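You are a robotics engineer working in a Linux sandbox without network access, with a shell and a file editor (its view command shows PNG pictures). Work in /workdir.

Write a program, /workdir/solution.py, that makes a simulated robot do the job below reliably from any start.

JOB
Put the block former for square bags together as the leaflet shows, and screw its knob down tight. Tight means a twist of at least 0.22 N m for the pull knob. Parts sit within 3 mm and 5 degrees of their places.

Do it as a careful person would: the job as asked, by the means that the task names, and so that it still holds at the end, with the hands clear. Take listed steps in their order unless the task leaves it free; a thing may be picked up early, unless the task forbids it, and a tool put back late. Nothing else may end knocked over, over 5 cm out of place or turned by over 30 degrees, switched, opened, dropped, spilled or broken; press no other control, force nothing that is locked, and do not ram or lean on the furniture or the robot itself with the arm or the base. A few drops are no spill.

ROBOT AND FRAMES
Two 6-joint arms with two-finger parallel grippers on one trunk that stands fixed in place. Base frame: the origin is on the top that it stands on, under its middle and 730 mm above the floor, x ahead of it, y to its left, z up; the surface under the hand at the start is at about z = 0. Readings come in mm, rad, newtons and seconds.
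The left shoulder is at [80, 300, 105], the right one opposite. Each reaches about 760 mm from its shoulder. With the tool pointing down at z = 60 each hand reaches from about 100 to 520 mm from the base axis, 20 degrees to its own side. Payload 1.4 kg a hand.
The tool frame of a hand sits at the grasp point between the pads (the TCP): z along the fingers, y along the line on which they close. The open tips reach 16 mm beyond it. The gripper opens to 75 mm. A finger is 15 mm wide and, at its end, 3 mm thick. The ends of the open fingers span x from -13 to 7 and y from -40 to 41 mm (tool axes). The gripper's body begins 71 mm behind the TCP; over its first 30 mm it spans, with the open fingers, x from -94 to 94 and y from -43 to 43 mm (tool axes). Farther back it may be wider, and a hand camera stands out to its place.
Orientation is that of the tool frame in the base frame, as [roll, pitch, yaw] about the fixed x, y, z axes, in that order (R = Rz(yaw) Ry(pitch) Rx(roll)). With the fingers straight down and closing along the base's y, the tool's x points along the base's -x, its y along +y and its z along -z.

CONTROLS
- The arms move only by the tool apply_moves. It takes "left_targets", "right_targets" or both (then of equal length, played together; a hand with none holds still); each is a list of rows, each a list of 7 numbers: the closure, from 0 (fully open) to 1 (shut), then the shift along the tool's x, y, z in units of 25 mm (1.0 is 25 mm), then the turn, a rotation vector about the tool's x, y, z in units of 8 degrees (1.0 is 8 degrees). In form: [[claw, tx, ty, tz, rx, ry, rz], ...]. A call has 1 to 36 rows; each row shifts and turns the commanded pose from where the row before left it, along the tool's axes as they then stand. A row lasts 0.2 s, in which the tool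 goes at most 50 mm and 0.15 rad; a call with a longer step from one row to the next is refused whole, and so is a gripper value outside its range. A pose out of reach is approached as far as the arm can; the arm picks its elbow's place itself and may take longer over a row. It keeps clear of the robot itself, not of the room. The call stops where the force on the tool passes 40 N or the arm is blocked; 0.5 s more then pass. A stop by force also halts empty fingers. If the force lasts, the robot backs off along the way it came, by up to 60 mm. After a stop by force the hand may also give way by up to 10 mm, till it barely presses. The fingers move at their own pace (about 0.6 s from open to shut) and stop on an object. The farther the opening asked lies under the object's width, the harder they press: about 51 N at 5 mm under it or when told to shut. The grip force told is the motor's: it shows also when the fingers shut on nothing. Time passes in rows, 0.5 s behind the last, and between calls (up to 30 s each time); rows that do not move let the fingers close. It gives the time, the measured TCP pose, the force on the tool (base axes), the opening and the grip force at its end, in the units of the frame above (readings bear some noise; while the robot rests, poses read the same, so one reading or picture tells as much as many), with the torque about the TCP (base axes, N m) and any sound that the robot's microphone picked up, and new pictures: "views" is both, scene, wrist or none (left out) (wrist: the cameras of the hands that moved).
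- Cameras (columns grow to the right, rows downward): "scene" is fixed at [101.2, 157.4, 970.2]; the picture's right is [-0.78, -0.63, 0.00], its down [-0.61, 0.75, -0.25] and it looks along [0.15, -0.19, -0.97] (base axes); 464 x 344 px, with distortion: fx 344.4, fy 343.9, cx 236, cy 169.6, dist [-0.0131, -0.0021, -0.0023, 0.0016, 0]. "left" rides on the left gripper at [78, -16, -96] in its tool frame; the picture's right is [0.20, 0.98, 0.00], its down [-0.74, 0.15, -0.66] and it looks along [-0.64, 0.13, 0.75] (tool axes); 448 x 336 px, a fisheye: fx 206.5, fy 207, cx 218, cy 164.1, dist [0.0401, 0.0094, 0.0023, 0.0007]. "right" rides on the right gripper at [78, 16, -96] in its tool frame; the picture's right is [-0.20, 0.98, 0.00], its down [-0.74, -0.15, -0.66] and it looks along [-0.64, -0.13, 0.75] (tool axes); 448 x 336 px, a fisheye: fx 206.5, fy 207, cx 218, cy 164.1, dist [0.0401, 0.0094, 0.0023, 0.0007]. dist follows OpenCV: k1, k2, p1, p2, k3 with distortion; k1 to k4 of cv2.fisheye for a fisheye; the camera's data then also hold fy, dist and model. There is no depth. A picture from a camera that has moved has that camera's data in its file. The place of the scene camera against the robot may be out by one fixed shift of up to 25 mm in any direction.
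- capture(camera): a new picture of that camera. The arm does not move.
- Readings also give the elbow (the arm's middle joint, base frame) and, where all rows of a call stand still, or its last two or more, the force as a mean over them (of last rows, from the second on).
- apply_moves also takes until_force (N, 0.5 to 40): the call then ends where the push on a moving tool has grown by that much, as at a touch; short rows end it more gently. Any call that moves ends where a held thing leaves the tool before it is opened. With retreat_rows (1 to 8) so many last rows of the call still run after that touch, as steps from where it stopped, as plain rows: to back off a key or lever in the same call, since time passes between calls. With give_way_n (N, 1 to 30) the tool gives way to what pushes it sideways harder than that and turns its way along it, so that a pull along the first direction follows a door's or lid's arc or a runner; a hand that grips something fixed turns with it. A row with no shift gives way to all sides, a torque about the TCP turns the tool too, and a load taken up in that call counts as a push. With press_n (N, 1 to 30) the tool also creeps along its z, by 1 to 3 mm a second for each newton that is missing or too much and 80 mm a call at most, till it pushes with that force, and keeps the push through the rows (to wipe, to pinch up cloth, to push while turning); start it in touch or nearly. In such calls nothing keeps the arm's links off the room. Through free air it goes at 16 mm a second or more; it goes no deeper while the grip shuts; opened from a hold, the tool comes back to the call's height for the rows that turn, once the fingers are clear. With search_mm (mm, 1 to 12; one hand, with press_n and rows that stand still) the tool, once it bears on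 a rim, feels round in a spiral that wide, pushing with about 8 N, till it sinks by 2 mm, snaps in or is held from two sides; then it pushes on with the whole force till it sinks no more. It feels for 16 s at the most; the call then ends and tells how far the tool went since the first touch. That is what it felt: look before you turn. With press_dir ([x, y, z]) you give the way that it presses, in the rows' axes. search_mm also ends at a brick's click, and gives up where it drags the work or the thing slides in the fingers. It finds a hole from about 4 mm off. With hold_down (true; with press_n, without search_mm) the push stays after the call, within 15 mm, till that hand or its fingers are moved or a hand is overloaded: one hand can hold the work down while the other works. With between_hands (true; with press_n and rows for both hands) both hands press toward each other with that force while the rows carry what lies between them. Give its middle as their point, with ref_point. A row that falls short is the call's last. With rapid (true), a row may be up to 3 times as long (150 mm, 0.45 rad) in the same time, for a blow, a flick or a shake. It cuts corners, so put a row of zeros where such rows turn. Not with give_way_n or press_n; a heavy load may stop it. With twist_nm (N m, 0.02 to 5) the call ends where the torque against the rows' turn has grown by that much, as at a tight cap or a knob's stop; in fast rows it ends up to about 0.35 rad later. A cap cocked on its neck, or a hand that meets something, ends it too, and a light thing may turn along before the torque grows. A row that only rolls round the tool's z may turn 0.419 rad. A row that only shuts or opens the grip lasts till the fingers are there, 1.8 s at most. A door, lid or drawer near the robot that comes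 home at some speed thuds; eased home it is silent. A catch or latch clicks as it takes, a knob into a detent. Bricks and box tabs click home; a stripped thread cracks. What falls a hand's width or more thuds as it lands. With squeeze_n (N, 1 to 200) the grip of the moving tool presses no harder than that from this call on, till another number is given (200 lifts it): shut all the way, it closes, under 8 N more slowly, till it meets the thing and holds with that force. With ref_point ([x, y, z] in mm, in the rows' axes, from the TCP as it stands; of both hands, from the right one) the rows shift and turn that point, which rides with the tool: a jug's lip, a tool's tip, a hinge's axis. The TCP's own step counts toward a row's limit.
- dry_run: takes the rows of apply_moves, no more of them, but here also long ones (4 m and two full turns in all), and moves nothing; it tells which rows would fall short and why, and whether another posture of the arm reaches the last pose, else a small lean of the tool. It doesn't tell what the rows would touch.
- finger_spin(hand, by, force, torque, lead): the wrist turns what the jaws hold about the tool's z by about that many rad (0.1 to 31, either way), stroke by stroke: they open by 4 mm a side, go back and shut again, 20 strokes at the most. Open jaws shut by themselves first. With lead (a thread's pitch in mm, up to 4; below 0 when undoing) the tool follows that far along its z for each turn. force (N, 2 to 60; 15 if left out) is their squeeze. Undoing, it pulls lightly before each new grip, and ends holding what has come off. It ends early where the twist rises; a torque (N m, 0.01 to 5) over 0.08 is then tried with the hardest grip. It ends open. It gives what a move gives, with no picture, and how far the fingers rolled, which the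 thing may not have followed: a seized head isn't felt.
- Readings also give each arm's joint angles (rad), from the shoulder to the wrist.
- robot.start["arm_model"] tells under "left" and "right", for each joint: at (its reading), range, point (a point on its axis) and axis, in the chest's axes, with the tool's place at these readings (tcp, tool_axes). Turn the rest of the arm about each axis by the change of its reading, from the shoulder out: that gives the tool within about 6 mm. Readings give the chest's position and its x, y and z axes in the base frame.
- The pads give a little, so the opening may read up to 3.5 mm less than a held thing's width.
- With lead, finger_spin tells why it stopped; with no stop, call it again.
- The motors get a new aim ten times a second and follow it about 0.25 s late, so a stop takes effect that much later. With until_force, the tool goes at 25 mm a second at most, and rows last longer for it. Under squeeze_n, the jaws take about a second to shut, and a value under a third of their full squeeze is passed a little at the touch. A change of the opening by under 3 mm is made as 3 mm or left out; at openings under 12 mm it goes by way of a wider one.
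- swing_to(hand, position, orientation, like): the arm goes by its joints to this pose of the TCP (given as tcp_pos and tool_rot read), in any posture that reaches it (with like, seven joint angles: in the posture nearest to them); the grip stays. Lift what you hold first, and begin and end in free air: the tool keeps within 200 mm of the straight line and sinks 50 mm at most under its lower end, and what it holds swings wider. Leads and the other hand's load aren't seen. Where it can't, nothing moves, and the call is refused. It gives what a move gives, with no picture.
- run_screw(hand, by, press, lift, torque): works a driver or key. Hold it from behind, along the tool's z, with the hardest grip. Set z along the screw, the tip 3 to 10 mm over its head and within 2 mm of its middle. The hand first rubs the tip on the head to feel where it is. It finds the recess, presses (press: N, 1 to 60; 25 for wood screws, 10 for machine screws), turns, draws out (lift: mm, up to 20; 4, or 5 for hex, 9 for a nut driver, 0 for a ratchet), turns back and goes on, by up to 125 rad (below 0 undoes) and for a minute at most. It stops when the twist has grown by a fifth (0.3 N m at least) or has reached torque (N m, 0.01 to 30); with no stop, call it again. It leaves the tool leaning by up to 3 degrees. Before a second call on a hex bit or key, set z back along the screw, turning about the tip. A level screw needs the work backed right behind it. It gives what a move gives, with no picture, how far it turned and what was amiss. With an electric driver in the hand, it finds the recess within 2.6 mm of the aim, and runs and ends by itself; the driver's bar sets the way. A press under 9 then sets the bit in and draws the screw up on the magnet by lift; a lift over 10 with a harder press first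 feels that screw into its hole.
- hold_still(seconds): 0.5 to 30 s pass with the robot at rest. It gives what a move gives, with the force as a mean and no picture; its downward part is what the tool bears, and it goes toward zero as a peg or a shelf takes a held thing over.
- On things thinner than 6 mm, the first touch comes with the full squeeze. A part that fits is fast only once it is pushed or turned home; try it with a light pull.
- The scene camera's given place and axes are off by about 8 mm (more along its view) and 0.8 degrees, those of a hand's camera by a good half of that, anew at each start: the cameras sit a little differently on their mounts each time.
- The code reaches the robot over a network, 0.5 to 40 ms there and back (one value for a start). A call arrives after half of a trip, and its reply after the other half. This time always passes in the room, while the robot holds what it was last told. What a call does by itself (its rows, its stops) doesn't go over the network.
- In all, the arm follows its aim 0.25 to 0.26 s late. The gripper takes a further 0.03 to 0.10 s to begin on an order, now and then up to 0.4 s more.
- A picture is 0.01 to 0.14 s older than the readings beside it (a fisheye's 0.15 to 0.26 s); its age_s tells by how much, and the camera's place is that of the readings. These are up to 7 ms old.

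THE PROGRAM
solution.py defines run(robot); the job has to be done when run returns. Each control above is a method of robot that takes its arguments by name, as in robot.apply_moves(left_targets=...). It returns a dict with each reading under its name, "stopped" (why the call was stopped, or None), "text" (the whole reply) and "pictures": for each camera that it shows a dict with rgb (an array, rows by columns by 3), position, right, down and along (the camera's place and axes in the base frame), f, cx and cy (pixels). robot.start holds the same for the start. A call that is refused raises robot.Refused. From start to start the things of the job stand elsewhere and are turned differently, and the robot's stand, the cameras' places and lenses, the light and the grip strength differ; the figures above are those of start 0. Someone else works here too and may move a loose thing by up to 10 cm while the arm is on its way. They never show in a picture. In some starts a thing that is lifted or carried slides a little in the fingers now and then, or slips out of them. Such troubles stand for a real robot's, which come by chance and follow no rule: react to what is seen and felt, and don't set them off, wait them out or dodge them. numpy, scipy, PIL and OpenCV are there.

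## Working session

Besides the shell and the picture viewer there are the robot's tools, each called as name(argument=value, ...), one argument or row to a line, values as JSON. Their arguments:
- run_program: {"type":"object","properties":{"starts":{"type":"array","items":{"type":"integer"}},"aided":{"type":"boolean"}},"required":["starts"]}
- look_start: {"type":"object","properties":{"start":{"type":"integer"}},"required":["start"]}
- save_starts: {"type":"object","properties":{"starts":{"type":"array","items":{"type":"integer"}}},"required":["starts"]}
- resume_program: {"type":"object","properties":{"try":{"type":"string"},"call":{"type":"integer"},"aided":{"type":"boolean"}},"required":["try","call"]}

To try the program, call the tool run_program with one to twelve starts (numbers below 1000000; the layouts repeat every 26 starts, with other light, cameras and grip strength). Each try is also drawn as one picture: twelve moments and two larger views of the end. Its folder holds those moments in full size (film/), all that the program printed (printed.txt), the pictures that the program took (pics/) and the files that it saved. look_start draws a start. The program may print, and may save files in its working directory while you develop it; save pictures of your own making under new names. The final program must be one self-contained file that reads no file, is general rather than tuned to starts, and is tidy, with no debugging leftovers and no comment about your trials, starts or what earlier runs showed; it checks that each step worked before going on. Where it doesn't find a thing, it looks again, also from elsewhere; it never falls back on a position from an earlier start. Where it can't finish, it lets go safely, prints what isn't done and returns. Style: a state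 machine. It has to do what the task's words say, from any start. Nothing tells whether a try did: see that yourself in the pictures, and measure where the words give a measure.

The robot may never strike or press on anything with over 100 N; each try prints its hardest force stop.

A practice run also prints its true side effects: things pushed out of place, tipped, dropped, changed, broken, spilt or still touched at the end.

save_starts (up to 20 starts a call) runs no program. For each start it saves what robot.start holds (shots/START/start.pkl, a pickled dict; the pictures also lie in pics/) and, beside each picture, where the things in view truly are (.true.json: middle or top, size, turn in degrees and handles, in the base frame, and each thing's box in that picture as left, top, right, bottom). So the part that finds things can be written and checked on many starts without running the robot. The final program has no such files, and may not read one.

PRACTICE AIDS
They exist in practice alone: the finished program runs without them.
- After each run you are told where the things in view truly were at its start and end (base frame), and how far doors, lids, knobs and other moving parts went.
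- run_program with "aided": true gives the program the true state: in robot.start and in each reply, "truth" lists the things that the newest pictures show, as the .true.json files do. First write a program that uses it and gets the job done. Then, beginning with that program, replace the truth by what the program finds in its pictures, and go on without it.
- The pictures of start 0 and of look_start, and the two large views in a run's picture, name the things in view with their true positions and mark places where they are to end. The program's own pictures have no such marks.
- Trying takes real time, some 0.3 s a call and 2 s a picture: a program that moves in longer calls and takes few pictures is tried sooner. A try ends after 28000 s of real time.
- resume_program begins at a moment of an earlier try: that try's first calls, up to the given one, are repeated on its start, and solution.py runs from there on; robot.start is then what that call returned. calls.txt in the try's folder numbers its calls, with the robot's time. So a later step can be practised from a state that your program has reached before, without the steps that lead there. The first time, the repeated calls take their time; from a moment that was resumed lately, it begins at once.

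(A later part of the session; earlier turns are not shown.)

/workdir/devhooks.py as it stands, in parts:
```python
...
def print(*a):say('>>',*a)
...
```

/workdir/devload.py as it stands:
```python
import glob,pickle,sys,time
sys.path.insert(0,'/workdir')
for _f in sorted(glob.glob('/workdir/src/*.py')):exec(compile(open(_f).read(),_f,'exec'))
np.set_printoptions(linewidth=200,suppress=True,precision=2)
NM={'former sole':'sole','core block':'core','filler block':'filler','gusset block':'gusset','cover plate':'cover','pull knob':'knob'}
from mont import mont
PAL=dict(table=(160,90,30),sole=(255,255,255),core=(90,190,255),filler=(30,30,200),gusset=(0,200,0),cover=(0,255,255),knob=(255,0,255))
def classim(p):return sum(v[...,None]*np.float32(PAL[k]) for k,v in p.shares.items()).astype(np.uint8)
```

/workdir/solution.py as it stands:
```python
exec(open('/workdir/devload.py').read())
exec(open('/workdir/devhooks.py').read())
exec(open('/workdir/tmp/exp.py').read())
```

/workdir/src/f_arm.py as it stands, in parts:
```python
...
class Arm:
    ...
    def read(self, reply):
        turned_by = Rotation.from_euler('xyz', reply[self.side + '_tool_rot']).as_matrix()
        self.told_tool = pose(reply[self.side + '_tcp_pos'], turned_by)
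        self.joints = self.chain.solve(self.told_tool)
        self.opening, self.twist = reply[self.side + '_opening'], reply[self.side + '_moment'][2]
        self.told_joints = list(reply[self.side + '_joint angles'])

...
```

```bash
cd /workdir; cat src/a_geometry.py src/b_shapes.py src/c_kinematics.py
```

```text
import collections
import functools
import itertools

import cv2
import numpy as np
from scipy.sparse.csgraph import dijkstra
from scipy.spatial import ConvexHull
from scipy.spatial.distance import cdist
from scipy.spatial.transform import Rotation

# ----------------------------------------------------------------------------
# Rigid poses, as 4 x 4 matrices in mm
# ----------------------------------------------------------------------------
DEG = np.pi / 180
UP = np.array([0.0, 0.0, 1.0])


def rotation(vector):
    angle = np.sqrt(vector[0] ** 2 + vector[1] ** 2 + vector[2] ** 2)
    if angle < 1e-12:
        return np.eye(3)
    x, y, z = np.asarray(vector) / angle
    cross = np.array([[0, -z, y], [z, 0, -x], [-y, x, 0]])
    return np.eye(3) + np.sin(angle) * cross + (1 - np.cos(angle)) * cross @ cross


def rotation_vector(matrix):
    axis = 0.5 * np.array([matrix[2, 1] - matrix[1, 2], matrix[0, 2] - matrix[2, 0],
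                           matrix[1, 0] - matrix[0, 1]])
    sine, cosine = np.sqrt(axis @ axis), 0.5 * (np.trace(matrix) - 1)
    if cosine < -0.99:
        return Rotation.from_matrix(matrix).as_rotvec()
    return axis if sine < 1e-9 else axis * np.arctan2(sine, cosine) / sine


def pose(position=(0, 0, 0), matrix=None):
    result = np.eye(4)
    result[:3, 3] = position
    if matrix is not None:
        result[:3, :3] = matrix
    return result


def shift(x=0.0, y=0.0, z=0.0):
    return pose((x, y, z))


def turn(x=0.0, y=0.0, z=0.0):
    return pose(matrix=rotation((x, y, z)))


def upright(x, y, yaw, z=0.0):
    return pose((x, y, z), rotation((0, 0, yaw)))


def inverse(frame):
    return pose(-frame[:3, :3].T @ frame[:3, 3], frame[:3, :3].T)


def carry(frame, points):
    """Points taken into a frame, or one point into each of several frames."""
    return np.asarray(points) @ frame[..., :3, :3].swapaxes(-1, -2) + frame[..., :3, 3]


def nudge(step):
    """The pose of a small step: three shifts, then a rotation vector."""
    return pose(step[:3], rotation(step[3:]))


def step_between(first, second):
    """The step, in the axes of the first pose, that leads to the second."""
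    relative = inverse(first) @ second
    return np.r_[relative[:3, 3], rotation_vector(relative[:3, :3])]


def yaw_of(frame):
    return np.arctan2(frame[1, 0], frame[0, 0])


def wrap(angle, period=2 * np.pi):
    return (angle + period / 2) % period - period / 2


def length(vector):
    return float(np.linalg.norm(vector))


def spun(frame, centre, angle, axis=UP):
    """The pose after a turn about an axis through a point."""
    return pose(centre) @ pose(matrix=rotation(angle * axis)) @ pose(-centre) @ frame
# ----------------------------------------------------------------------------
# Shapes: convex pieces to hide things behind, and edges to match in pictures
# ----------------------------------------------------------------------------
def box(low, high):
    """The six planes (outward normal, offset) that bound a box."""
    return np.c_[np.vstack([np.eye(3), -np.eye(3)]), np.r_[-np.asarray(high), low]]


class Shape:
    def __init__(self, pieces, edges=(), spacing=3.0, outline_only=False, boxy=True):
        self.outline_only = outline_only
        self.corners = [np.asarray(piece, float) for piece in pieces]
        self.planes = [np.unique(ConvexHull(c).equations.round(5), axis=0) for c in self.corners]
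        every = np.vstack(self.corners)
        self.low, self.high = every.min(0), every.max(0)
        self.boxes = [box(piece.min(0), piece.max(0)) for piece in ([every] if boxy else self.corners)]
        hull = every[ConvexHull(every).vertices]
        self.skeleton = np.unique(((hull[:, None] + hull[None]) / 2).reshape(-1, 3), axis=0) if len(hull) < 30 else hull
        self.centre = (self.low + self.high) / 2
        self.radius = length(self.high - self.low) / 2
        self.edges = np.asarray(edges, float).reshape(-1, 2, 3)
        points, along, owner = [], [], []
        for index, (start, end) in enumerate(self.edges):
            size = length(end - start)
            count = max(1, round(size / spacing))
            for fraction in (np.arange(count) + 0.5) / count:
                points.append(start + fraction * (end - start))
                along.append((end - start) / size)
                owner.append(index)
        self.points, self.along, self.owner = np.array(points), np.array(along), np.array(owner)

    def entry(self, eye, rays, grow=0.0):
        """Where each ray from the eye enters the shape, in ray lengths (inf: never)."""
        nearest = np.full(len(rays), np.inf)
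        for planes in self.planes:
            gap = planes[:, :3] @ eye + planes[:, 3] - grow
            rate = (planes[:, :3] / -(gap[:, None] + 1e-9)) @ rays.T
            facing = gap > 0
            enter = rate[facing].min(0, initial=1e9)
            hit = (enter > 0) & (enter > rate[~facing].max(0, initial=0))
            nearest[hit] = np.minimum(nearest[hit], 1 / enter[hit])
        return nearest


def at_height(outline, z):
    return [(x, y, z) for x, y in outline]


def prism(outline, bottom, top):
    return at_height(outline, bottom) + at_height(outline, top)


def loop(points, closed=True):
    return list(zip(points, points[1:] + points[:1] if closed else points[1:]))


def risers(outline, bottom, top):
    return list(zip(at_height(outline, bottom), at_height(outline, top)))


def rectangle(x0, x1, y0, y1):
    return [(x0, y0), (x1, y0), (x1, y1), (x0, y1)]


def square(half):
    return rectangle(-half, half, -half, half)


def circle(radius, sides=16):
    return [(radius * np.cos(a), radius * np.sin(a)) for a in np.arange(sides) * 2 * np.pi / sides]


def mirrored(outline):
    return [(x, -y) for x, y in outline]


def prism_edges(outline, bottom, top):
    return loop(at_height(outline, bottom)) + loop(at_height(outline, top)) + risers(outline, bottom, top)


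def pierced_slab(half_x, half_y, half_hole, bottom, top):
    """The pieces of a slab with a square hole through its middle."""
    return [prism(outline, bottom, top) for outline in (
        rectangle(-half_x, -half_hole, -half_y, half_y), rectangle(half_hole, half_x, -half_y, half_y),
        rectangle(-half_x, half_x, -half_y, -half_hole), rectangle(-half_x, half_x, half_hole, half_y))]


def turned(profile, sides):
    """Pieces and edges of a many-sided body, from (radius, height) pairs."""
    rings = [at_height(circle(radius, sides), z) for radius, z in profile]
    edges = [edge for ring in rings for edge in loop(ring)]
    return [sum(rings, [])], edges + [edge for low, high in zip(rings, rings[1:]) for edge in zip(low, high)]


# ----------------------------------------------------------------------------
# The parts of the block former: z up from the foot, x along the row of blocks
# ----------------------------------------------------------------------------
BLOCK_HEIGHT, HALF_WIDTH, HALF_LENGTH = 100.0, 25.0, 69.6
PLATE_HEIGHT, COVER_HEIGHT, STUD_TOP = 6.0, 12.0, 125.0


def tongue(face, side):
    """The piece and the edges of a dovetail tongue with tapered ends."""
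    def outline(neck, wide, depth):
        return [(face, -neck), (face + side * depth, -wide), (face + side * depth, wide), (face, neck)]
    full, end = outline(7.0, 10.6, 8.0), outline(5.1, 8.6, 6.1)
    rings = [at_height(end, 0), at_height(full, 6), at_height(full, BLOCK_HEIGHT - 6), at_height(end, BLOCK_HEIGHT)]
    edges = [edge for ring in rings for edge in loop(ring, False)]
    return sum(rings, []), edges + [edge for low, high in zip(rings, rings[1:]) for edge in zip(low, high)]


def cheeks(face):
    """Half the outline of a grooved face, from its corner inward, and the pieces beside the groove."""
    half = [(face, HALF_WIDTH), (face, 7.8), (face + 8.5, 11.3)]
    cheek = half + [(face + 8.5, HALF_WIDTH)]
    return half, [prism(outline, 0, BLOCK_HEIGHT) for outline in (cheek, mirrored(cheek))]


def core_shape():
    (front, front_edges), (back, back_edges) = tongue(19, 1), tongue(-19, -1)
    edges = front_edges + back_edges + risers(rectangle(-19, 19, -HALF_WIDTH, HALF_WIDTH), 0, BLOCK_HEIGHT)
    side = [(19, 5.1), (19, HALF_WIDTH), (-19, HALF_WIDTH), (-19, 5.1)]
    for z in (0, BLOCK_HEIGHT):
        edges += loop(at_height(side, z), False) + loop(at_height(mirrored(side), z), False)
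        edges += loop(at_height(square(6.6), z))
    return Shape(pierced_slab(19, HALF_WIDTH, 6.6, 0, BLOCK_HEIGHT) + [front, back], edges)


def filler_shape():
    (nose, edges), (groove, pieces) = tongue(8, 1), cheeks(-16)
    half = [(8, 5.1), (8, HALF_WIDTH)] + groove
    for z in (0, BLOCK_HEIGHT):
        edges += loop(at_height(half + mirrored(half)[::-1], z), False)
    edges += risers(half[1:] + mirrored(half[1:]), 0, BLOCK_HEIGHT)
    return Shape(pieces + [nose, prism(rectangle(-7.5, 8, -HALF_WIDTH, HALF_WIDTH), 0, BLOCK_HEIGHT)], edges)


def gusset_shape():
    groove, pieces = cheeks(-13)
    half = [(13, 19), (13, HALF_WIDTH)] + groove
    wing = [(-4.5, 0), (4, 0), (13, 19), (13, HALF_WIDTH), (-4.5, HALF_WIDTH)]
    pieces += [prism(outline, 0, BLOCK_HEIGHT) for outline in (wing, mirrored(wing))]
    return Shape(pieces, prism_edges([(4, 0)] + half + mirrored(half)[::-1], 0, BLOCK_HEIGHT))


def cover_shape():
    edges = prism_edges(rectangle(-HALF_LENGTH, HALF_LENGTH, -HALF_WIDTH, HALF_WIDTH), 0, COVER_HEIGHT)
    edges += loop(at_height(square(6.7), 0)) + loop(at_height(square(6.7), COVER_HEIGHT))
    return Shape(pierced_slab(HALF_LENGTH, HALF_WIDTH, 6.7, 0, COVER_HEIGHT), edges)


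def sole_shape():
    plate = rectangle(-HALF_LENGTH, HALF_LENGTH, -HALF_WIDTH, HALF_WIDTH)
    tip = at_height(square(3.8), 115.7)
    pieces = [prism(plate, 0, PLATE_HEIGHT), prism(square(6), PLATE_HEIGHT, 112.7) + tip,
              prism(circle(4, 8), 115.7, STUD_TOP)]
    return Shape(pieces, prism_edges(plate, 0, PLATE_HEIGHT) + prism_edges(square(6), PLATE_HEIGHT, 112.7), boxy=False)


def knob_shape():
    neck, neck_edges = turned([(11, 0), (11, 13)], 16)
    head, head_edges = turned([(11, 13), (19, 18), (19, 30.5), (15.3, 35)], 12)
    return Shape(neck + head, neck_edges + head_edges, outline_only=True)


# ----------------------------------------------------------------------------
# The hand, in the tool frame
# ----------------------------------------------------------------------------
FULL_OPENING = 75.0
FINGER_FRONT = [(5.8, 2.8, 15.7), (6.2, 5.1, 1.5), (7.1, 7.1, -13.5), (8.3, 14.2, -33.5), (9, 24, -56), (9, 24, -65)]
FINGER_BACK = [(-5.8, 0.7, 16.4), (-19.1, 0.7, 1.2), (-29, 0.7, -13.5), (-41, 0.7, -33.5), (-60, 0.7, -56),
               (-88, 0.7, -65)]


@functools.lru_cache(maxsize=None)
def hand_shape(opening):
    """The fingers and their carriage; the edges are the outline of the fingers' ends."""
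    pieces, edges = [prism(rectangle(-94, 10, -52, 52), -92, -65)], []
    for side in (1, -1):
        front, back = [[(x, side * (y + opening / 2), z) for x, y, z in line] for line in (FINGER_FRONT, FINGER_BACK)]
        inner = [(x - 1.2, b[1], z + 0.7) for (x, _, z), b in zip(front, back)]
        pieces += [front[a:b] + back[a:b] + inner[a:b] for a, b in ((0, 2), (1, 3), (2, 4), (3, 6))]
        edges += loop(front[3::-1] + inner[:1] + back[:3], False)
    return Shape(pieces, edges, spacing=2.0)


SHAPES = {'sole': sole_shape(), 'core': core_shape(), 'filler': filler_shape(), 'gusset': gusset_shape(),
          'cover': cover_shape(), 'knob': knob_shape()}
SYMMETRY = {'sole': np.pi, 'core': np.pi, 'filler': 2 * np.pi, 'gusset': 2 * np.pi, 'cover': np.pi, 'knob': np.pi / 6}


# The directions in a part that point down when it stands, or lies fallen, on the table
UNDERSIDES = {'sole': [-UP, (0, 0.985, 0.174)], 'core': [-UP, (0, 1, 0), (1, 0, 0), (0.874, 0.486, 0)],
              'filler': [-UP, (0, 1, 0), (1, 0, 0), (-1, 0, 0)], 'gusset': [-UP, (0, 1, 0), (1, 0, 0), (-1, 0, 0)],
              'cover': [-UP], 'knob': [-UP, UP, (0.966, 0.259, 0), (0.884, 0.237, -0.403)]}


@functools.lru_cache(maxsize=None)
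def alike(kind):
    """The turns of a part that leave it as it is; the blocks and the cover are the same either way up."""
    turns = [turn(z=yaw) for yaw in np.arange(0, 6.28, SYMMETRY[kind])]
    flips = [spun(each, SHAPES[kind].centre, np.pi, np.eye(3)[0]) for each in turns if kind not in ('sole', 'knob')]
    return np.array(turns + flips)


def laid(kind, frame, underside):
    """A pose, tipped about the part's middle and lowered until that side rests on the table."""
    shape, down = SHAPES[kind], frame[:3, :3] @ underside
    axis = np.cross(down, -UP) + (1e-9, 0, 0)
    frame = spun(frame, carry(frame, shape.centre), np.arctan2(length(axis), -down[2]), axis / length(axis))
    return shift(z=-carry(frame, np.vstack(shape.corners))[:, 2].min()) @ frame


def at_rest(kind, frame):
    """The nearest pose in which a part can rest on the table."""
    undersides = np.vstack([alike(kind)[:, :3, :3] @ underside for underside in UNDERSIDES[kind]])
    return laid(kind, frame, undersides[(undersides @ frame[2, :3]).argmin()])


@functools.lru_cache(maxsize=None)
def resting_poses(kind, spacing):
    """For each way to rest, standing first: the poses round the origin, so many degrees apart."""
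    result = []
    for underside in UNDERSIDES[kind]:
        frame = laid(kind, pose(-SHAPES[kind].centre), underside)
        repeats = np.sum(alike(kind)[:, :3, :3] @ underside @ underside > 0.99)
        result.append(np.array([turn(z=yaw * DEG) @ frame for yaw in np.arange(0, 360 / repeats, spacing)]))
    return result


def is_standing(kind, frame):
    return (frame @ alike(kind))[:, 2, 2].max() > 0.95


def most_like(kind, frame, model):
    """Of the poses that a part's symmetry makes equal, the one turned most like the model."""
    return max(frame @ alike(kind), key=lambda option: (option[:3, :3] * model[:3, :3]).sum())


# The leaflet is a tent whose printed face looks toward its -y
LEAFLET_FRONT, LEAFLET_RIDGE, LEAFLET_HALF = np.array([0, -96.0, 0]), np.array([0, 38.0, 265]), 210.0
LEAFLET_YELLOW = [(-149, 89), (-49, 73), (51, 111), (150, 69)]
LEAFLET = Shape([[np.add(point, (x, 0, 0)) for x in (-LEAFLET_HALF, LEAFLET_HALF)
                  for point in (LEAFLET_FRONT, LEAFLET_RIDGE, -LEAFLET_FRONT)]])

# Where each part belongs on the sole, in the leaflet's order: the seat that it fits onto, how far
# it slides from first touch to its seat, and its play there (mm along, across and up; degrees)
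Seat = collections.namedtuple('Seat', 'kind place anchor slide play')
SEATS = {
    'sole': Seat('sole', np.eye(4), None, 0.0, None),
    'core': Seat('core', shift(z=PLATE_HEIGHT), 'sole', STUD_TOP - PLATE_HEIGHT, (0.5, 0.5, 0.2, 2.5)),
    'first filler': Seat('filler', upright(35.5, 0, 0, PLATE_HEIGHT), 'core', BLOCK_HEIGHT, (0.6, 0.6, 0.2, 1.5)),
    'second filler': Seat('filler', upright(-35.5, 0, np.pi, PLATE_HEIGHT), 'core', BLOCK_HEIGHT, (0.6, 0.6, 0.2, 1.5)),
    'first gusset': Seat('gusset', upright(57, 0, 0, PLATE_HEIGHT), 'first filler', BLOCK_HEIGHT, (0.6, 0.6, 0.2, 1.5)),
    'second gusset': Seat('gusset', upright(-57, 0, np.pi, PLATE_HEIGHT), 'second filler', BLOCK_HEIGHT, (0.6, 0.6, 0.2, 1.5)),
    'cover': Seat('cover', shift(z=PLATE_HEIGHT + BLOCK_HEIGHT), 'core', 19.0, (0.7, 0.7, 0.2, 2.5)),
    'knob': Seat('knob', shift(z=PLATE_HEIGHT + BLOCK_HEIGHT + COVER_HEIGHT), 'cover', 7.0, (0.7, 0.7, 3.0, 10.0))}
# ----------------------------------------------------------------------------
# Kinematics of one arm, as its motors read it; every function takes batches
# ----------------------------------------------------------------------------
MOVING_JOINTS = [0, 1, 3, 4, 5, 6]
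FINGERS_DOWN = np.diag([-1.0, 1.0, -1.0])


def about(axis, angles):
    angles = np.asarray(angles, float)
    result = np.zeros(angles.shape + (3, 3))
    a, b = (axis + 1) % 3, (axis + 2) % 3
    result[..., axis, axis] = 1
    result[..., a, a] = result[..., b, b] = np.cos(angles)
    result[..., b, a] = np.sin(angles)
    result[..., a, b] = -np.sin(angles)
    return result


def aimed(position, heading, lean):
    """A tool pose with level jaws, whose fingers lean from straight down toward the heading."""
    return pose(position, about(2, heading) @ about(1, -lean) @ FINGERS_DOWN)


class Chain:
    """Base turn, three parallel hinges, a side swing and a roll, measured from the arm model."""

    def __init__(self, model, chest):
        at = np.array(model['at'])[MOVING_JOINTS]
        points = np.array(model['point'])[MOVING_JOINTS] + chest
        axes = np.array(model['axis'])[MOVING_JOINTS]
        self.limits = np.array(model['range'])[MOVING_JOINTS]
        self.sign = -np.sign(axes[0, 2])
        self.base = points[0] * (1, 1, 0)
        wrist = points[5] + axes[5] * ((points[4] - points[5]) @ axes[5])
        heading = about(2, -self.sign * at[0])
        spots = [self.base, points[1], points[2], points[3], wrist]
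        hinges = np.r_[0, np.cumsum(at[1:4])]
        self.links = np.array([(heading @ about(1, hinge)).T @ (end - start) * (1, 0, 1)
                               for hinge, start, end in zip(hinges, spots, spots[1:])])
        self.reach = np.zeros(3)
        self.reach = self.forward(at)[:3, :3].T @ (np.array(model['tcp']) + chest - wrist)

    def frames(self, joints):
        """Places of shoulder, elbow, wrist hinge and wrist centre; axes of the swung link and the tool."""
        joints = np.asarray(joints, float)
        heading = about(2, -self.sign * joints[..., 0])
        hinges = np.cumsum(joints[..., 1:4], -1)
        spots = [self.base + heading @ self.links[0]]
        for index in range(3):
            spots.append(spots[-1] + (heading @ about(1, hinges[..., index])) @ self.links[index + 1])
        swung = heading @ about(1, hinges[..., 2] - np.pi) @ about(0, self.sign * (joints[..., 4] - np.pi / 2))
        return spots, swung, swung @ about(2, self.sign * joints[..., 5]) @ FINGERS_DOWN

    def forward(self, joints):
        spots, _, tool = self.frames(joints)
        result = np.zeros(tool.shape[:-2] + (4, 4))
        result[..., :3, :3], result[..., :3, 3], result[..., 3, 3] = tool, spots[3] + tool @ self.reach, 1
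        return result

    def solve(self, tools):
        """Joint angles for tool poses, whatever the joints' limits; NaN where out of reach."""
        tools = np.asarray(tools, float)
        wrist = tools[..., :3, 3] - tools[..., :3, :3] @ self.reach - self.base
        heading = np.arctan2(wrist[..., 1], wrist[..., 0])
        rest = about(2, -heading) @ tools[..., :3, :3] @ FINGERS_DOWN
        swing = np.arcsin(np.clip(-rest[..., 1, 2], -1, 1))
        last = np.arctan2(rest[..., 0, 2], rest[..., 2, 2]) + np.pi
        roll = np.arctan2(rest[..., 1, 0], rest[..., 1, 1])
        hinge = (about(2, -heading) @ wrist[..., None])[..., 0] - about(1, last) @ self.links[3] - self.links[0]
        span = np.hypot(hinge[..., 0], hinge[..., 2])
        upper, fore = np.linalg.norm(self.links[1:3], axis=1)
        slants = np.arctan2(self.links[1:3, 0], self.links[1:3, 2])
        with np.errstate(invalid='ignore'):
            bend = np.arccos((span ** 2 - upper ** 2 - fore ** 2) / (2 * upper * fore))
        first = (np.arctan2(hinge[..., 0], hinge[..., 2]) - slants[0]
                 - np.arctan2(fore * np.sin(bend), upper + fore * np.cos(bend)))
        second = bend + slants[0] - slants[1]
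        return np.stack([-self.sign * heading, first, second, wrap(last - first - second),
                         np.pi / 2 + self.sign * swing, self.sign * roll], -1)

    def slack(self, joints):
        """How far, in rad, the nearest joint is from an end of its range; a nearly straight elbow has little left."""
        room = np.minimum(joints - self.limits[:, 0], self.limits[:, 1] - joints).min(-1)
        room = np.minimum(room, (self.limits[2, 1] - joints[..., 2]) ** 2 / 3)
        return np.where(np.isnan(room), -1.0, room)

    def gravity(self, joints):
        """Rough torques of the arm's own weight about its joints, in N m."""
        (shoulder, elbow, hinge, wrist), swung, tool = self.frames(joints)
        lumps = [(1.2, (shoulder + elbow) / 2), (1.0, (elbow + hinge) / 2), (0.85, wrist),
                 (0.7, wrist + tool @ (9.0, 0.0, 70.0))]
        across = about(2, -self.sign * np.asarray(joints)[..., 0])[..., 1]
        axes = [(shoulder, across, 0), (elbow, across, 1), (hinge, across, 2), (wrist, self.sign * swung[..., 0], 3)]
        torques = [sum((np.cross(centre - point, -9.81e-3 * mass * UP) * axis).sum(-1) for mass, centre in lumps[first:])
                   for point, axis, first in axes]
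        return np.stack([0 * torques[0]] + torques + [0 * torques[0]], -1)
```

```bash
cd /workdir; cat src/d_vision.py src/e_belief.py; cat devhooks.py; cat tmp/sm.py tmp/lg.py
```

```text
# ----------------------------------------------------------------------------
# Pictures, and fitting a shape's edges to them
# ----------------------------------------------------------------------------
# Mean and spread of redness, blueness and brightness, once the camera's cast is taken out
COLOURS = {'table': ((-0.13, 0.10, 4.72), (0.035, 0.028, 0.3)), 'sole': ((0.0, -0.01, 4.9), (0.025, 0.04, 0.3)),
           'core': ((0.20, -0.32, 4.4), (0.04, 0.06, 0.4)), 'filler': ((0.31, -0.21, 3.8), (0.07, 0.07, 0.42)),
           'gusset': ((-0.48, -0.27, 4.0), (0.12, 0.1, 0.45)), 'cover': ((0.22, -1.05, 4.6), (0.05, 0.22, 0.4)),
           'knob': ((-0.03, 0.03, 3.6), (0.06, 0.05, 0.42))}


def hues_of(rgb):
    red, green, blue = np.log(cv2.GaussianBlur(rgb.astype(np.float32), (0, 0), 0.6) + 6).transpose(2, 0, 1)
    return np.stack([red - green, blue - green, (red + green + blue) / 3], -1)


def colour_cast(rgb):
    """How a camera's colours are off, judged by the blue table top, which has to be in the picture."""
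    hues = hues_of(rgb).reshape(-1, 3)
    hues = hues[(hues[:, 2] > np.median(hues[:, 2]) - 0.3) & (hues[:, 1] > -0.08)]
    blueness = hues[:, 1] - hues[:, 0]
    table = hues[np.abs(blueness - np.percentile(blueness, 88) + 0.02) < 0.07]
    return np.median(table, axis=0) - COLOURS['table'][0]


def colour_shares(hues):
    """For each known colour, how likely each pixel is to show it."""
    odds = {name: (1 + (((hues - np.float32(mean)) / np.float32(spread)) ** 2).sum(-1) / 5) ** -4 / np.prod(spread)
            for name, (mean, spread) in COLOURS.items()}
    total = sum(odds.values()) + 0.5
    return {name: (value / total).astype(np.float32) for name, value in odds.items()}


class Picture:
    def __init__(self, data, cast):
        rgb = data['rgb'].astype(np.float32)
        self.height, self.width = rgb.shape[:2]
        self.focal = np.array([data['f'], data.get('fy', data['f'])])
        self.middle = np.array([data['cx'], data['cy']])
        self.lens = np.array(data.get('dist', [0.0] * 5))
        self.fisheye = data.get('model') == 'fisheye'
        u, _, v = np.linalg.svd(np.array([data['right'], data['down'], data['along']]).T)
        self.told_pose = pose(data['position'], u @ v)
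        unlit = (cv2.blur(rgb.max(2), (3, 3)) < 9).astype(np.uint8)
        rows, columns = np.indices(unlit.shape)
        unlit[np.hypot(columns - self.middle[0], rows - self.middle[1]) < 0.45 * self.width] = 0
        unlit *= self.fisheye
        self.usable = self.open_view = cv2.erode(1 - unlit, np.ones((7, 7), np.uint8), borderValue=0) > 0
        self.pixel_rays = self.rays(np.stack([columns, rows], -1))
        self.shares = colour_shares(hues_of(rgb) - np.float32(cast))
        grey = rgb.mean(2, keepdims=True)
        self.tones = np.concatenate([grey, 1.5 * (rgb - grey)], 2) * np.float32(np.exp(-cast[2]))

    def camera(self):
        return self.told_pose

    def project(self, points):
        """Pixels of points given in the camera's frame."""
        k = self.lens
        if self.fisheye:
            aside = np.maximum(np.hypot(points[..., 0], points[..., 1]), 1e-9)
            angle = np.minimum(np.arctan2(aside, points[..., 2]), 1.7)
            a2 = angle * angle
            bent = angle * (1 + a2 * (k[0] + a2 * (k[1] + a2 * (k[2] + a2 * k[3]))))
            return points[..., :2] * (bent / aside)[..., None] * self.focal + self.middle
        flat = points[..., :2] / np.maximum(points[..., 2:], 1e-3)
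        r2 = np.minimum((flat * flat).sum(-1, keepdims=True), 1.5)
        return flat * (1 + r2 * (k[0] + r2 * k[1])) * self.focal + self.middle

    def rays(self, pixels):
        """Unit rays through pixels, in the camera's frame."""
        flat = (np.asarray(pixels, float) - self.middle) / self.focal
        bent = np.maximum(np.linalg.norm(flat, axis=-1), 1e-9)
        k, size = self.lens, bent
        for _ in range(8):
            a2 = size * size
            size = bent / (1 + a2 * (k[0] + a2 * (k[1] + self.fisheye * a2 * (k[2] + a2 * k[3]))))
        angle = size if self.fisheye else np.arctan(size)
        return np.concatenate([flat * (np.sin(angle) / bent)[..., None], np.cos(angle)[..., None]], -1)

    def inside(self, pixels):
        column, row = np.round(pixels[..., 0]).astype(int), np.round(pixels[..., 1]).astype(int)
        within = (column >= 0) & (column < self.width) & (row >= 0) & (row < self.height)
        return within & self.usable[np.clip(row, 0, self.height - 1), np.clip(column, 0, self.width - 1)]

    def look_up(self, image, pixels):
        """The values of an image at pixels; NaN outside the open view."""
        columns = np.clip(np.round(pixels[..., 0]), 0, self.width - 1).astype(int)
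        rows = np.clip(np.round(pixels[..., 1]), 0, self.height - 1).astype(int)
        return np.where(self.open_view[rows, columns], image[rows, columns], np.nan)

    def window(self, shape, frame, pad):
        """The rows and columns in which a shape may show."""
        pixels = self.project(carry(frame, shape.skeleton))
        low = np.clip(pixels.min(0) - pad - 2, 0, (self.width, self.height)).astype(int)
        high = np.clip(pixels.max(0) + pad + 3, 0, (self.width, self.height)).astype(int)
        return slice(low[1], high[1]), slice(low[0], high[0])

    def silhouette(self, shape, frame, pad):
        """A window round a shape, and the shape's distance at each of its pixels."""
        window = self.window(shape, frame, pad)
        return window, self.depth_map([(shape, frame)], window)[window]

    def depth_map(self, bodies, window=(slice(0, 10 ** 4),) * 2):
        depth = np.full((self.height, self.width), np.inf)
        for shape, frame in bodies:
            part = tuple(slice(max(a.start, b.start), min(a.stop, b.stop))
                         for a, b in zip(window, self.window(shape, frame, 0)))
            rays = self.pixel_rays[part]
            if rays.size:
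                found = shape.entry(-frame[:3, :3].T @ frame[:3, 3], rays.reshape(-1, 3) @ frame[:3, :3])
                depth[part] = np.minimum(depth[part], found.reshape(rays.shape[:2]))
        return depth


def sample(image, pixels):
    grid = pixels.astype(np.float32).reshape(len(pixels), -1, 2)
    values = cv2.remap(image, grid[..., 0], grid[..., 1], cv2.INTER_LINEAR, borderMode=cv2.BORDER_REPLICATE)
    return values.reshape(pixels.shape[:-1] + image.shape[2:])


def hit_distance(rays, bodies, grow=0.0):
    """How far rays from the camera go before they meet one of the (shape, pose) bodies."""
    nearest = np.full(len(rays), np.inf)
    for shape, frame in bodies:
        centre = carry(frame, shape.centre)
        size = np.linalg.norm(rays, axis=1)
        close = np.linalg.norm(np.cross(rays, centre), axis=1) < (shape.radius + grow + 1) * size
        if close.any():
            eye = -frame[:3, :3].T @ frame[:3, 3]
            nearest[close] = np.minimum(nearest[close], shape.entry(eye, rays[close] @ frame[:3, :3], grow))
    return nearest


class EdgeView:
    """The edge points of a shape that a camera sees, with their pixels, normals and weights."""

    def __init__(self, picture, shape, frame, others):
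        points, along = carry(frame, shape.points), shape.along @ frame[:3, :3].T
        pixels = picture.project(points)
        tangent = (picture.project(points + 0.5 * along) - pixels) / 0.5
        scale = np.linalg.norm(tangent, axis=1)
        seen = picture.inside(pixels) & (scale > 0.12)
        seen[seen] = hit_distance(points[seen], [(shape, frame)], -0.12) > 1
        aside = np.cross(points[seen], along[seen])
        aside *= 0.2 / np.linalg.norm(aside, axis=1, keepdims=True)
        outline = seen.copy()
        outline[seen] = np.isinf(np.maximum(*[hit_distance(points[seen] + side * aside, [(shape, frame)])
                                              for side in (1, -1)]))
        if shape.outline_only:
            seen &= outline
        seen[seen] = hit_distance(points[seen], others, -0.1) > 1
        seen[seen] = hit_distance(points[seen], others, 1.5) > 1 - 4 / np.linalg.norm(points[seen], axis=1)
        self.local, self.pixels, self.outline = shape.points[seen], pixels[seen], outline[seen]
        self.tangent = tangent[seen] / scale[seen, None]
        self.normal = np.stack([-self.tangent[:, 1], self.tangent[:, 0]], 1)
        offset = self.pixels[None] - self.pixels[:, None]
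        across = np.abs((offset * self.normal[:, None]).sum(2))
        beside = np.abs((offset * self.tangent[:, None]).sum(2)) < 0.5 + 1.5 * scale[seen][None]
        parallel, owner = np.abs(self.tangent @ self.tangent.T), shape.owner[seen]
        rival = beside & (owner[None] != owner[:, None]) & (parallel > 0.85) & ((across > 0.35) | (parallel < 0.997))
        room = np.where(rival, across, 99).min(1, initial=99)
        self.room = np.where(self.outline, np.maximum(room, 6), room)
        self.weight = np.where(room > 2.5, 1, np.where(self.outline, 0.4, 0.04)) * np.minimum(scale[seen], 1.3)


def find_steps(image, view, reach):
    """Offset along its normal, and strength, of the colour step nearest each edge point."""
    offsets = np.arange(-reach - 1.5, reach + 1.6, 0.5)
    lines = view.pixels[:, None] + offsets[None, :, None] * view.normal[:, None]
    profile = sum(sample(image, lines + side * view.tangent[:, None]) for side in (-1.0, 0.0, 1.0)) / 3
    profile = profile.reshape(len(lines), len(offsets), -1)
    slope = np.linalg.norm(profile[:, 4:] + profile[:, 3:-1] - profile[:, 1:-3] - profile[:, :-4], axis=2) / 2
    where = offsets[3:-3]
    left, mid, right = slope[:, :-2], slope[:, 1:-1], slope[:, 2:]
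    width = np.clip(0.5 * view.room, 1.0, 0.7 * reach)[:, None]
    merit = np.where((mid >= left) & (mid > right), mid * np.exp(-0.5 * (where / width) ** 2), 0)
    best = merit.argmax(1)
    pick = np.arange(len(best)), best
    bend = np.minimum(left[pick] - 2 * mid[pick] + right[pick], -1e-6)
    found = where[best] + 0.5 * np.clip(0.5 * (left[pick] - right[pick]) / bend, -1, 1)
    return found, np.where(merit[pick] > 0, mid[pick], 0)


def edge_slopes(picture, frame, local, normal):
    """How each edge pixel moves along its normal with a step of the shape, in the shape's axes."""
    points = carry(frame, local)
    pixels = picture.project(points)
    push = np.stack([((picture.project(points + 0.05 * axis) - pixels) * normal).sum(1) / 0.05
                     for axis in frame[:3, :3].T], 1)
    return np.hstack([push, np.cross(local, push)]), pixels


class Match:
    """The pose of a shape that best fits the edges in a picture, near a guess of known spread."""

    def __init__(self, picture, shape, guess, spread, start, others, reaches):
        self.frame, self.support, self.surprise = start, 0.0, 0.0
        self.range = length(carry(start, shape.centre))
        prior = np.linalg.inv(spread)
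        for reach in reaches:
            self.view = view = EdgeView(picture, shape, self.frame, others)
            if view.weight.sum() < 3:
                return
            offset, strength = find_steps(picture.tones, view, reach)
            found = view.pixels + offset[:, None] * view.normal
            self.clarity = strength ** 2 / (strength ** 2 + 9 ** 2)
            for sweep in range(3):
                slopes, pixels = edge_slopes(picture, self.frame, view.local, view.normal)
                self.miss = miss = ((found - pixels) * view.normal).sum(1)
                width = max(0.4, reach / (2.5 + 1.5 * sweep))
                weight = view.weight * self.clarity / (1 + (miss / width) ** 2) / max(0.5, reach / 4) ** 2
                information, pull = slopes.T @ (slopes * weight[:, None]), slopes.T @ (weight * miss)
                home = step_between(self.frame, guess)
                self.frame = self.frame @ nudge(np.linalg.solve(information + prior, pull + prior @ home))
        counts = view.weight * np.where(view.outline, 1, 0.5)
        expected = np.where(view.outline, 1, 0.25 + 0.75 * self.clarity)
        self.support = counts @ (self.clarity / (1 + (miss / 0.8) ** 4)) / (counts @ expected)
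        sight_line = self.frame[:3, :3].T @ carry(self.frame, shape.centre)
        floor = np.diag(np.r_[np.full(3, 0.0012 * self.range), np.full(3, (0.1 + 0.001 * self.range) * DEG)] ** 2)
        floor[:3, :3] += np.outer(sight_line, sight_line) * 0.004 ** 2
        soften = np.linalg.inv(np.eye(6) + information @ floor)
        self.information, self.rest = soften @ information, soften @ -prior @ step_between(self.frame, guess)
        self.pull = self.pull_toward(guess)
        self.surprise = step_between(guess, self.frame) @ np.linalg.solve(spread + floor, step_between(guess, self.frame))

    def pull_toward(self, frame):
        return self.rest + self.information @ step_between(frame, self.frame)
# ----------------------------------------------------------------------------
# One Kalman filter over the arms' calibration errors and the parts' poses
# ----------------------------------------------------------------------------
class Belief:
    """Holds the covariance; each owner keeps its own values and takes corrections."""

    def __init__(self):
        self.spread = np.zeros((0, 0))
        self.owners = []

    def enrol(self, owner, sigma):
        owner.slot = np.arange(len(self.spread), len(self.spread) + len(sigma))
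        self.spread = np.pad(self.spread, (0, len(sigma)))
        self.owners.append(owner)
        self.fade(owner.slot, 0, sigma)

    def fade(self, slot, keep, sigma):
        """Keep only a share of what is known of some values, and add this much doubt."""
        self.spread[slot] *= keep
        self.spread[:, slot] *= keep
        self.spread[slot, slot] += np.square(sigma)

    def tie(self, slot, other, slopes, sigma):
        """From now on some values follow others, within this much play."""
        self.spread[slot] = slopes @ self.spread[other]
        self.spread[:, slot] = self.spread[:, other] @ slopes.T
        self.spread[np.ix_(slot, slot)] += sigma @ sigma.T

    def foresee(self, slopes):
        return slopes @ self.spread @ slopes.T

    def update(self, slopes, information, pull):
        """Take in a measured pose, given by its information matrix and its pull on the foreseen one."""
        gain = self.spread @ slopes.T @ np.linalg.inv(np.eye(6) + information @ self.foresee(slopes))
        step = gain @ pull
        self.spread -= gain @ information @ slopes @ self.spread
        self.spread = (self.spread + self.spread.T) / 2
        for owner in self.owners:
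            owner.correct(step[owner.slot])
import os,builtins
_T0=time.time();_LAY=pickle.load(open('/workdir/tmp/layouts.pkl','rb'))
DEV=dict(n=0,truth=None,t=0,calls=0,save=True,verbose=True)
def say(*a):
    with open('log.txt','a') as f:builtins.print('[%d t%.0f]'%(DEV['calls'],DEV['t']),*a,file=f)
def print(*a):say('>>',*a)
_call=Rig.call
def call(self,control,**k):
    r=_call(self,control,**k);DEV['calls']+=1;DEV['t']=r['t'];DEV['last']=r
    if r.get('pictures') and r.get('truth') is not None:DEV['truth']=r['truth']
    if 'out of reach' in r['text']:say('REACH',[l for l in r['text'].split('\n') if 'reach' in l])
    if r['stopped'] or r.get('sound') or r.get('sounds') or 'heard' in r['text'] or 'sound' in r['text']:say('REPLY',control,r['stopped'],[l for l in r['text'].split('\n') if 'heard' in l])
    return r
Rig.call=call
_follow=Scene.follow;_locate=Sight.locate
def locate(self,*a,**k):
    m=_locate(self,*a,**k);DEV['m']=m;return m
Sight.locate=locate
def follow(self,sight,part,cs):
    DEV['m']=None;res=_follow(self,sight,part,cs);m=DEV['m']
    if m is not None and (part.holder or part.seat or m.range<260):DEV.setdefault('log',[]).append('%s%s%s s%.2f c%.2f u%.0f'%(part.kind[:3],'*' if part.holder else '=' if part.seat else '','' if part.sight is sight else ' FAIL',m.support,m.colour,m.surprise))
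    return res
Scene.follow=follow
_admit=Scene.admit
def admit(self,sight,kind,m,cs):
    b=list(self.parts);_admit(self,sight,kind,m,cs);p=self.parts[-1]
    if p.match is m:DEV.setdefault('log',[]).append('%s %s%s up%s s%.2f c%.2f r%.0f'%('RE' if p in b else 'NEW',kind[:3],p.middle().round().astype(int).tolist(),p.frame[2,:3].round(1).tolist(),m.support,m.colour,m.range))
Scene.admit=admit
_forget=Scene.forget
def forget(self,part):say('  FORGET',part.kind,part.middle().round(),part.seat);_forget(self,part)
Scene.forget=forget
_ff=Scene.find_former
def find_former(self,s,cs):
    b=self.seated['sole'].frame;_ff(self,s,cs);say('  FIND_FORMER',self.former_in(s),step_between(b,self.seated['sole'].frame)*[1,1,1,57,57,57])
Scene.find_former=find_former
_look=Scene.look;_pic=Arm.picture
def picture(self):
    p=_pic(self);DEV['pic']=p;return p
Arm.picture=picture
def draw(scene,s,rgb):
    im=cv2.resize(np.ascontiguousarray(rgb[...,::-1]),None,fx=2,fy=2,interpolation=cv2.INTER_CUBIC)
    im=np.clip(im*min(2.5,140/max(np.median(im),1)),0,255).astype(np.uint8)
    for p in scene.parts:
        v=EdgeView(s,p.shape,s.frame_of(p),scene.bodies(s,p)+[s.own_hand()])
        for x in v.pixels:cv2.circle(im,tuple(int(round((c*2+.5)*4)) for c in x),4,(0,255,0) if p.sight is s else (0,0,255),-1,cv2.LINE_AA,2)
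    return im
def look(self,arm,search=False):
    DEV['log']=[];s=_look(self,arm,search);DEV['n']+=1
    if DEV['save']:cv2.imwrite('dbg_%03d.jpg'%DEV['n'],draw(self,s,DEV['pic']['rgb']),[cv2.IMWRITE_JPEG_QUALITY,85])
    extra=''
    if DEV.get('dump',True):pickle.dump(dict(pic=DEV['pic'],cast=arm.cast,opening=arm.opening,mount=arm.mount(),camera=s.camera(),parts=[(p.kind,s.frame_of(p),p.holder is arm,p.seat,p.sight is s) for p in self.parts],truth=DEV['truth']),open('look_%03d.pkl'%DEV['n'],'wb'))
    if arm.load is not None and DEV['truth'] and JOB.move.seat not in(None,'sole') and SEATS[JOB.move.seat].anchor in self.seated:
        an=self.seated[SEATS[JOB.move.seat].anchor]
        def tr(p):
            c=[t for t in DEV['truth'] if NM.get(t['name'])==p.kind]
            return min(c,key=lambda t:length(p.middle()-t['centre'])) if c else None
        a,b=tr(an),tr(arm.load)
        if a and b and length((arm.load.middle()-an.middle())[:2])<130:
            Rm=an.frame[:3,:3].T;dy=a['yaw']*DEG-yaw_of(an.frame);Rt=Rm@rotation((0,0,-wrap(dy,SYMMETRY[an.kind])))
            extra='est %s yaw %.1f | true %s yaw %.0f tilt %s'%((Rm@(arm.load.middle()-an.middle())).round(1),wrap(yaw_of(arm.load.where())-yaw_of(an.frame),np.pi)/DEG,(Rt@(np.array(b['centre'])-a['centre'])).round(1),(b['yaw']-a['yaw']+90)%180-90,b['tilt'])
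    if DEV['verbose']:say('look',DEV['n'],arm.side[0],', '.join(DEV['log']),extra)
    return s
Scene.look=look
_settle=Arm.settle
def settle(self,goal,tol,point):
    DEV['gl']=[];DEV['point']=point;_settle(self,goal,tol,point)
    if DEV['verbose']:say('  settle miss %.1f'%self.miss(goal,point),' '.join('%g,%g,%g'%tuple(g) for g in DEV['gl']))
Arm.settle=settle
_creep=Arm.creep;_glide=Arm.glide
def glide(self,goal,*a,**k):
    _glide(self,goal,*a,**k);p=DEV.get('point',np.zeros(3));DEV.setdefault('gl',[]).append((carry(self.tool(),p)-carry(self.tool(goal),p)).round(1).tolist())
Arm.glide=glide
def creep(self,poses,point=np.zeros(3),*a,**k):
    DEV['gl']=[];DEV['point']=point;r=_creep(self,poses,point,*a,**k)
    if DEV['verbose']:say('  creep',r,len(poses),' '.join('%g,%g,%g'%tuple(g) for g in DEV['gl']))
    return r
Arm.creep=creep
_send=Arm.send;JL=[]
def send(self,rows,**k):
    b=self.joints;r=_send(self,rows,**k);JL.append(dict(side=self.side,before=b,after=self.joints,cmd=self.chain.solve(self.command),rows=len(rows),load=self.load and self.load.kind,tau=self.chain.gravity(self.joints),call=DEV['calls'],force=r[self.side+'_force'],moment=r[self.side+'_moment']));return r
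Arm.send=send

import types
_mod=types.ModuleType('devjob');sys.modules['devjob']=_mod
for _k,_v in list(globals().items()):
    if isinstance(_v,type) and _k in('Job','Rig','Arm','Chain','Belief','Scene','Part','Planner','Shape','Grasp','Move','Seat','Match','EdgeView','Picture','Sight'):
        _v.__module__='devjob';setattr(_mod,_k,_v)
class _P(pickle.Pickler):
    def persistent_id(self,o):
        if o is DEV.get('robot'):return 'robot'
        if isinstance(o,Sight):return 'none'
        if isinstance(o,Picture):return 'overview'
        if isinstance(o,Shape):
            for k,v in SHAPES.items():
                if v is o:return 'shape:'+k
class _U(pickle.Unpickler):
    def persistent_load(self,i):
        if i.startswith('shape:'):return SHAPES[i[6:]]
        if i=='overview':return Picture(DEV['overview'],colour_cast(DEV['overview']['rgb']))
        return DEV['robot'] if i=='robot' else None
def load_job(name,call,robot=None):
    DEV['robot']=robot or object();f=sorted(glob.glob('/workdir/runs/%s/job_%03d_*.pkl'%(name,call)))[-1]
    DEV['overview']=pickle.load(open('/workdir/runs/%s/overview.pkl'%name,'rb'))
    job,state,n=_U(open(f,'rb')).load();DEV['calls']=call;DEV['n']=n
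    return job,getattr(job,state)
_step=Job.step
def step(self,state):
    DEV['steps']=DEV.get('steps',0)+1
    if state.__name__!='survey':_P(open('job_%03d_%03d_%s.pkl'%(DEV['calls'],DEV['steps'],state.__name__),'wb')).dump((self,state.__name__,DEV['n']))
    if DEV['verbose']:say('STATE',state.__name__)
    nxt=_step(self,state);n=state.__name__
    if n=='insert' and self.arm.load:say('  inserted',self.part.kind,'left %.1f'%self.height_left(),'misses',self.misses)
    if n in('release','inspect','tighten') and self.scene.seated:say('  MISFIT',' '.join('%s%s'%(k[:1]+SEATS[k].kind[:3],self.scene.misfit(k).round(1).tolist()) for k in self.scene.seated if k!='sole'),'| TRUE',rel(DEV['truth'] or []))
    if n in('wind','tighten'):say('  wound %.0f twist %.2f'%(self.wound/DEG,self.twist))
    return nxt
exec(open('/workdir/tmp/ends.py').read().split("if __name__")[0])
Job.step=step
def begin(robot):
    global JOB
    DEV['robot']=robot
    if robot.start['t']>0.5:
        name,call=open('/workdir/tmp/resume.txt').read().split()[:2];JOB,state=load_job(name,int(call),robot)
    else:
        JOB=Job(robot);state=JOB.survey;DEV['overview']=robot.start['pictures']['scene']
    pickle.dump(DEV['overview'],open('overview.pkl','wb'))
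    return JOB,state
def run(robot):
    job,state=begin(robot)
    try:job.run(state)
    except Exception:
        import traceback;say('CRASH',traceback.format_exc());raise
    finally:pickle.dump(JL,open('joints.pkl','wb'))
    say('real %.0f s cpu %.0f'%(time.time()-_T0,time.process_time()))
import sys,re,glob
for run in sorted(sum([glob.glob('/workdir/runs/%s*'%a) for a in sys.argv[1:]],[])):
    out=[];n=0;miss=0;tight=0
    for l in open(run+'/log.txt'):
        l=l.rstrip();m=re.match(r'\[(\d+) t\d+\] +(.*)',l)
        if not m:out.append(l[:150]);continue
        c,t=m[1],m[2]
        if t.startswith('>> the') and 'takes' in t:
            w=t.split();out.append('%s:%s%s%s'%(c,w[2][0],w[6][:3].upper(),'' if 'seat' in t else '~'))
        elif t.startswith('>>'):out.append('\n   %s %s'%(c,t[3:130].replace('the commanded pose is now the measured one','')))
        elif t.startswith('REPLY') and 'torque grew' not in t and 'held thing left' not in t:out.append('\n   %s %s'%(c,t[:140]))
        elif t.startswith(('REACH','CRASH')):out.append('\n   %s %s'%(c,t[:300]))
        elif t=='STATE try_again':out.append('miss')
        elif t=='STATE tighten':out.append('T')
        elif t=='STATE wind':n+=1
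        elif t.startswith(('STATE seek','STATE reach_knob','STATE put_away','STATE abandon')):out.append(t[6:])
        elif t.startswith('real'):out.append('(%s, %d strokes)'%(t,n))
    print('==',run.split('/')[-1],' '.join(out))
import sys,re
run,a,b=sys.argv[1],int(sys.argv[2]),int(sys.argv[3]);w=int(sys.argv[4]) if len(sys.argv)>4 else 200
skip=sys.argv[5] if len(sys.argv)>5 else 'creep|settle'
for l in open('/workdir/runs/%s/log.txt'%run):
    m=re.match(r'\[(\d+) ',l)
    if m and a<=int(m[1])<=b and not re.search(skip,l):print(l.rstrip()[:w])
```

```bash
cd /workdir; cp solution.py tmp/dev_stub.py
cat > tmp/build.py <<'EOF'
import glob
HEAD = '''"""Puts the block former for square bags together and screws its pull knob down tight.

The hand cameras find the parts by colour and fix their poses by fitting their edges. One Kalman
filter holds these poses together with the arms' own errors. A state machine (class Job) then fits
the parts in the leaflet's order: sole, core, fillers, gussets, cover and knob.
"""
'''
text = HEAD + '\n\n\n'.join(open(f).read().strip('\n') for f in sorted(glob.glob('/workdir/src/*.py'))) + '\n'
open('/workdir/solution.py', 'w').write(text)
compile(text, 'solution.py', 'exec')
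print(len(text.split('\n')), 'lines, longest', max(map(len, text.split('\n'))))
EOF
python3 tmp/build.py; python3 -m pyflakes solution.py 2>&1 | head; df -h /workdir | tail -1; du -sh runs
```

```text
2333 lines, longest 133
python3.13: No module named pyflakes
/dev/vda        252G  3.3G   78G   4% /
1.8G	runs
```

run_program(
  starts=[55,58],
)

```text
start 55: the program ran to its end; ended at 997 s after 550 calls; force stops 0; side effects: none; picture: runs/026_start55/film.png
truly, at the start (base frame, mm): former sole middle [254.0, 3.0, 63.0], turned -18.0 degrees; core block middle [398.0, -4.0, 50.0], turned -68.0 degrees; filler block middle [342.0, 177.0, 50.0], turned -178.0 degrees; gusset block middle [132.0, 117.0, 50.0], turned 110.0 degrees; filler block middle [465.0, -77.0, 50.0], turned -86.0 degrees; gusset block middle [118.0, -27.0, 50.0], turned 120.0 degrees; cover plate middle [357.0, -166.0, 6.0], turned 167.0 degrees; pull knob middle [363.0, 88.0, 18.0], turned 10.0 degrees; leaflet middle [637.0, 156.0, 133.0], turned -94.0 degrees; banded white bag stack middle [660.0, 610.0, 19.0], turned 2.0 degrees
truly, at the end (base frame, mm): former sole middle [240.0, 6.0, 63.0], turned -100.0 degrees; core block middle [241.0, 6.0, 56.0], turned -101.0 degrees; filler block middle [247.0, 42.0, 56.0], turned 79.0 degrees; gusset block middle [229.0, -49.0, 56.0], turned -101.0 degrees; filler block middle [234.0, -28.0, 56.0], turned -101.0 degrees; gusset block middle [252.0, 64.0, 56.0], turned 79.0 degrees; cover plate middle [241.0, 6.0, 112.0], turned -101.0 degrees; pull knob middle [240.0, 6.0, 135.0], turned -153.0 degrees
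the left hand takes the sole to its seat
the left hand takes the core to its seat
the left hand takes the filler to its seat
the right hand takes the filler to its seat
the right hand takes the gusset to its seat
the right hand takes the gusset to a free spot
the left hand takes the gusset to its seat
the right hand takes the cover to its seat
the right hand takes the knob to its seat
The former is put together, and its knob is tight with 0.49 N m.

start 58: the program ran to its end; ended at 958 s after 534 calls; force stops 0; side effects: none; picture: runs/026_start58/film.png
truly, at the start (base frame, mm): former sole middle [276.0, 100.0, 63.0], turned -83.0 degrees; core block middle [219.0, 271.0, 50.0], turned 22.0 degrees; filler block middle [478.0, 319.0, 50.0], turned -157.0 degrees; gusset block middle [380.0, 10.0, 50.0], turned 9.0 degrees; filler block middle [291.0, -207.0, 50.0], turned -86.0 degrees; gusset block middle [361.0, -324.0, 50.0], turned -7.0 degrees; cover plate middle [180.0, -85.0, 6.0], turned -131.0 degrees; pull knob middle [204.0, 92.0, 18.0], turned -8.0 degrees; banded white bag stack middle [660.0, 510.0, 19.0], turned 2.0 degrees; leaflet middle [653.0, -20.0, 133.0], turned -89.0 degrees
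truly, at the end (base frame, mm): former sole middle [170.0, -75.0, 63.0], turned -101.0 degrees; core block middle [170.0, -74.0, 56.0], turned -101.0 degrees; filler block middle [176.0, -39.0, 56.0], turned 80.0 degrees; gusset block middle [159.0, -130.0, 56.0], turned -101.0 degrees; filler block middle [163.0, -109.0, 56.0], turned -101.0 degrees; gusset block middle [180.0, -18.0, 56.0], turned 80.0 degrees; cover plate middle [170.0, -75.0, 112.0], turned -101.0 degrees; pull knob middle [170.0, -75.0, 135.0], turned -101.0 degrees
the right hand takes the cover to a free spot
the left hand takes the sole to its seat
the left hand takes the core to its seat
the left hand takes the filler to its seat
the right hand takes the filler to its seat
the right hand takes the gusset to its seat
the left hand takes the gusset to its seat
the right hand takes the cover to its seat
the right hand takes the knob to its seat
The former is put together, and its knob is tight with 0.48 N m.
```

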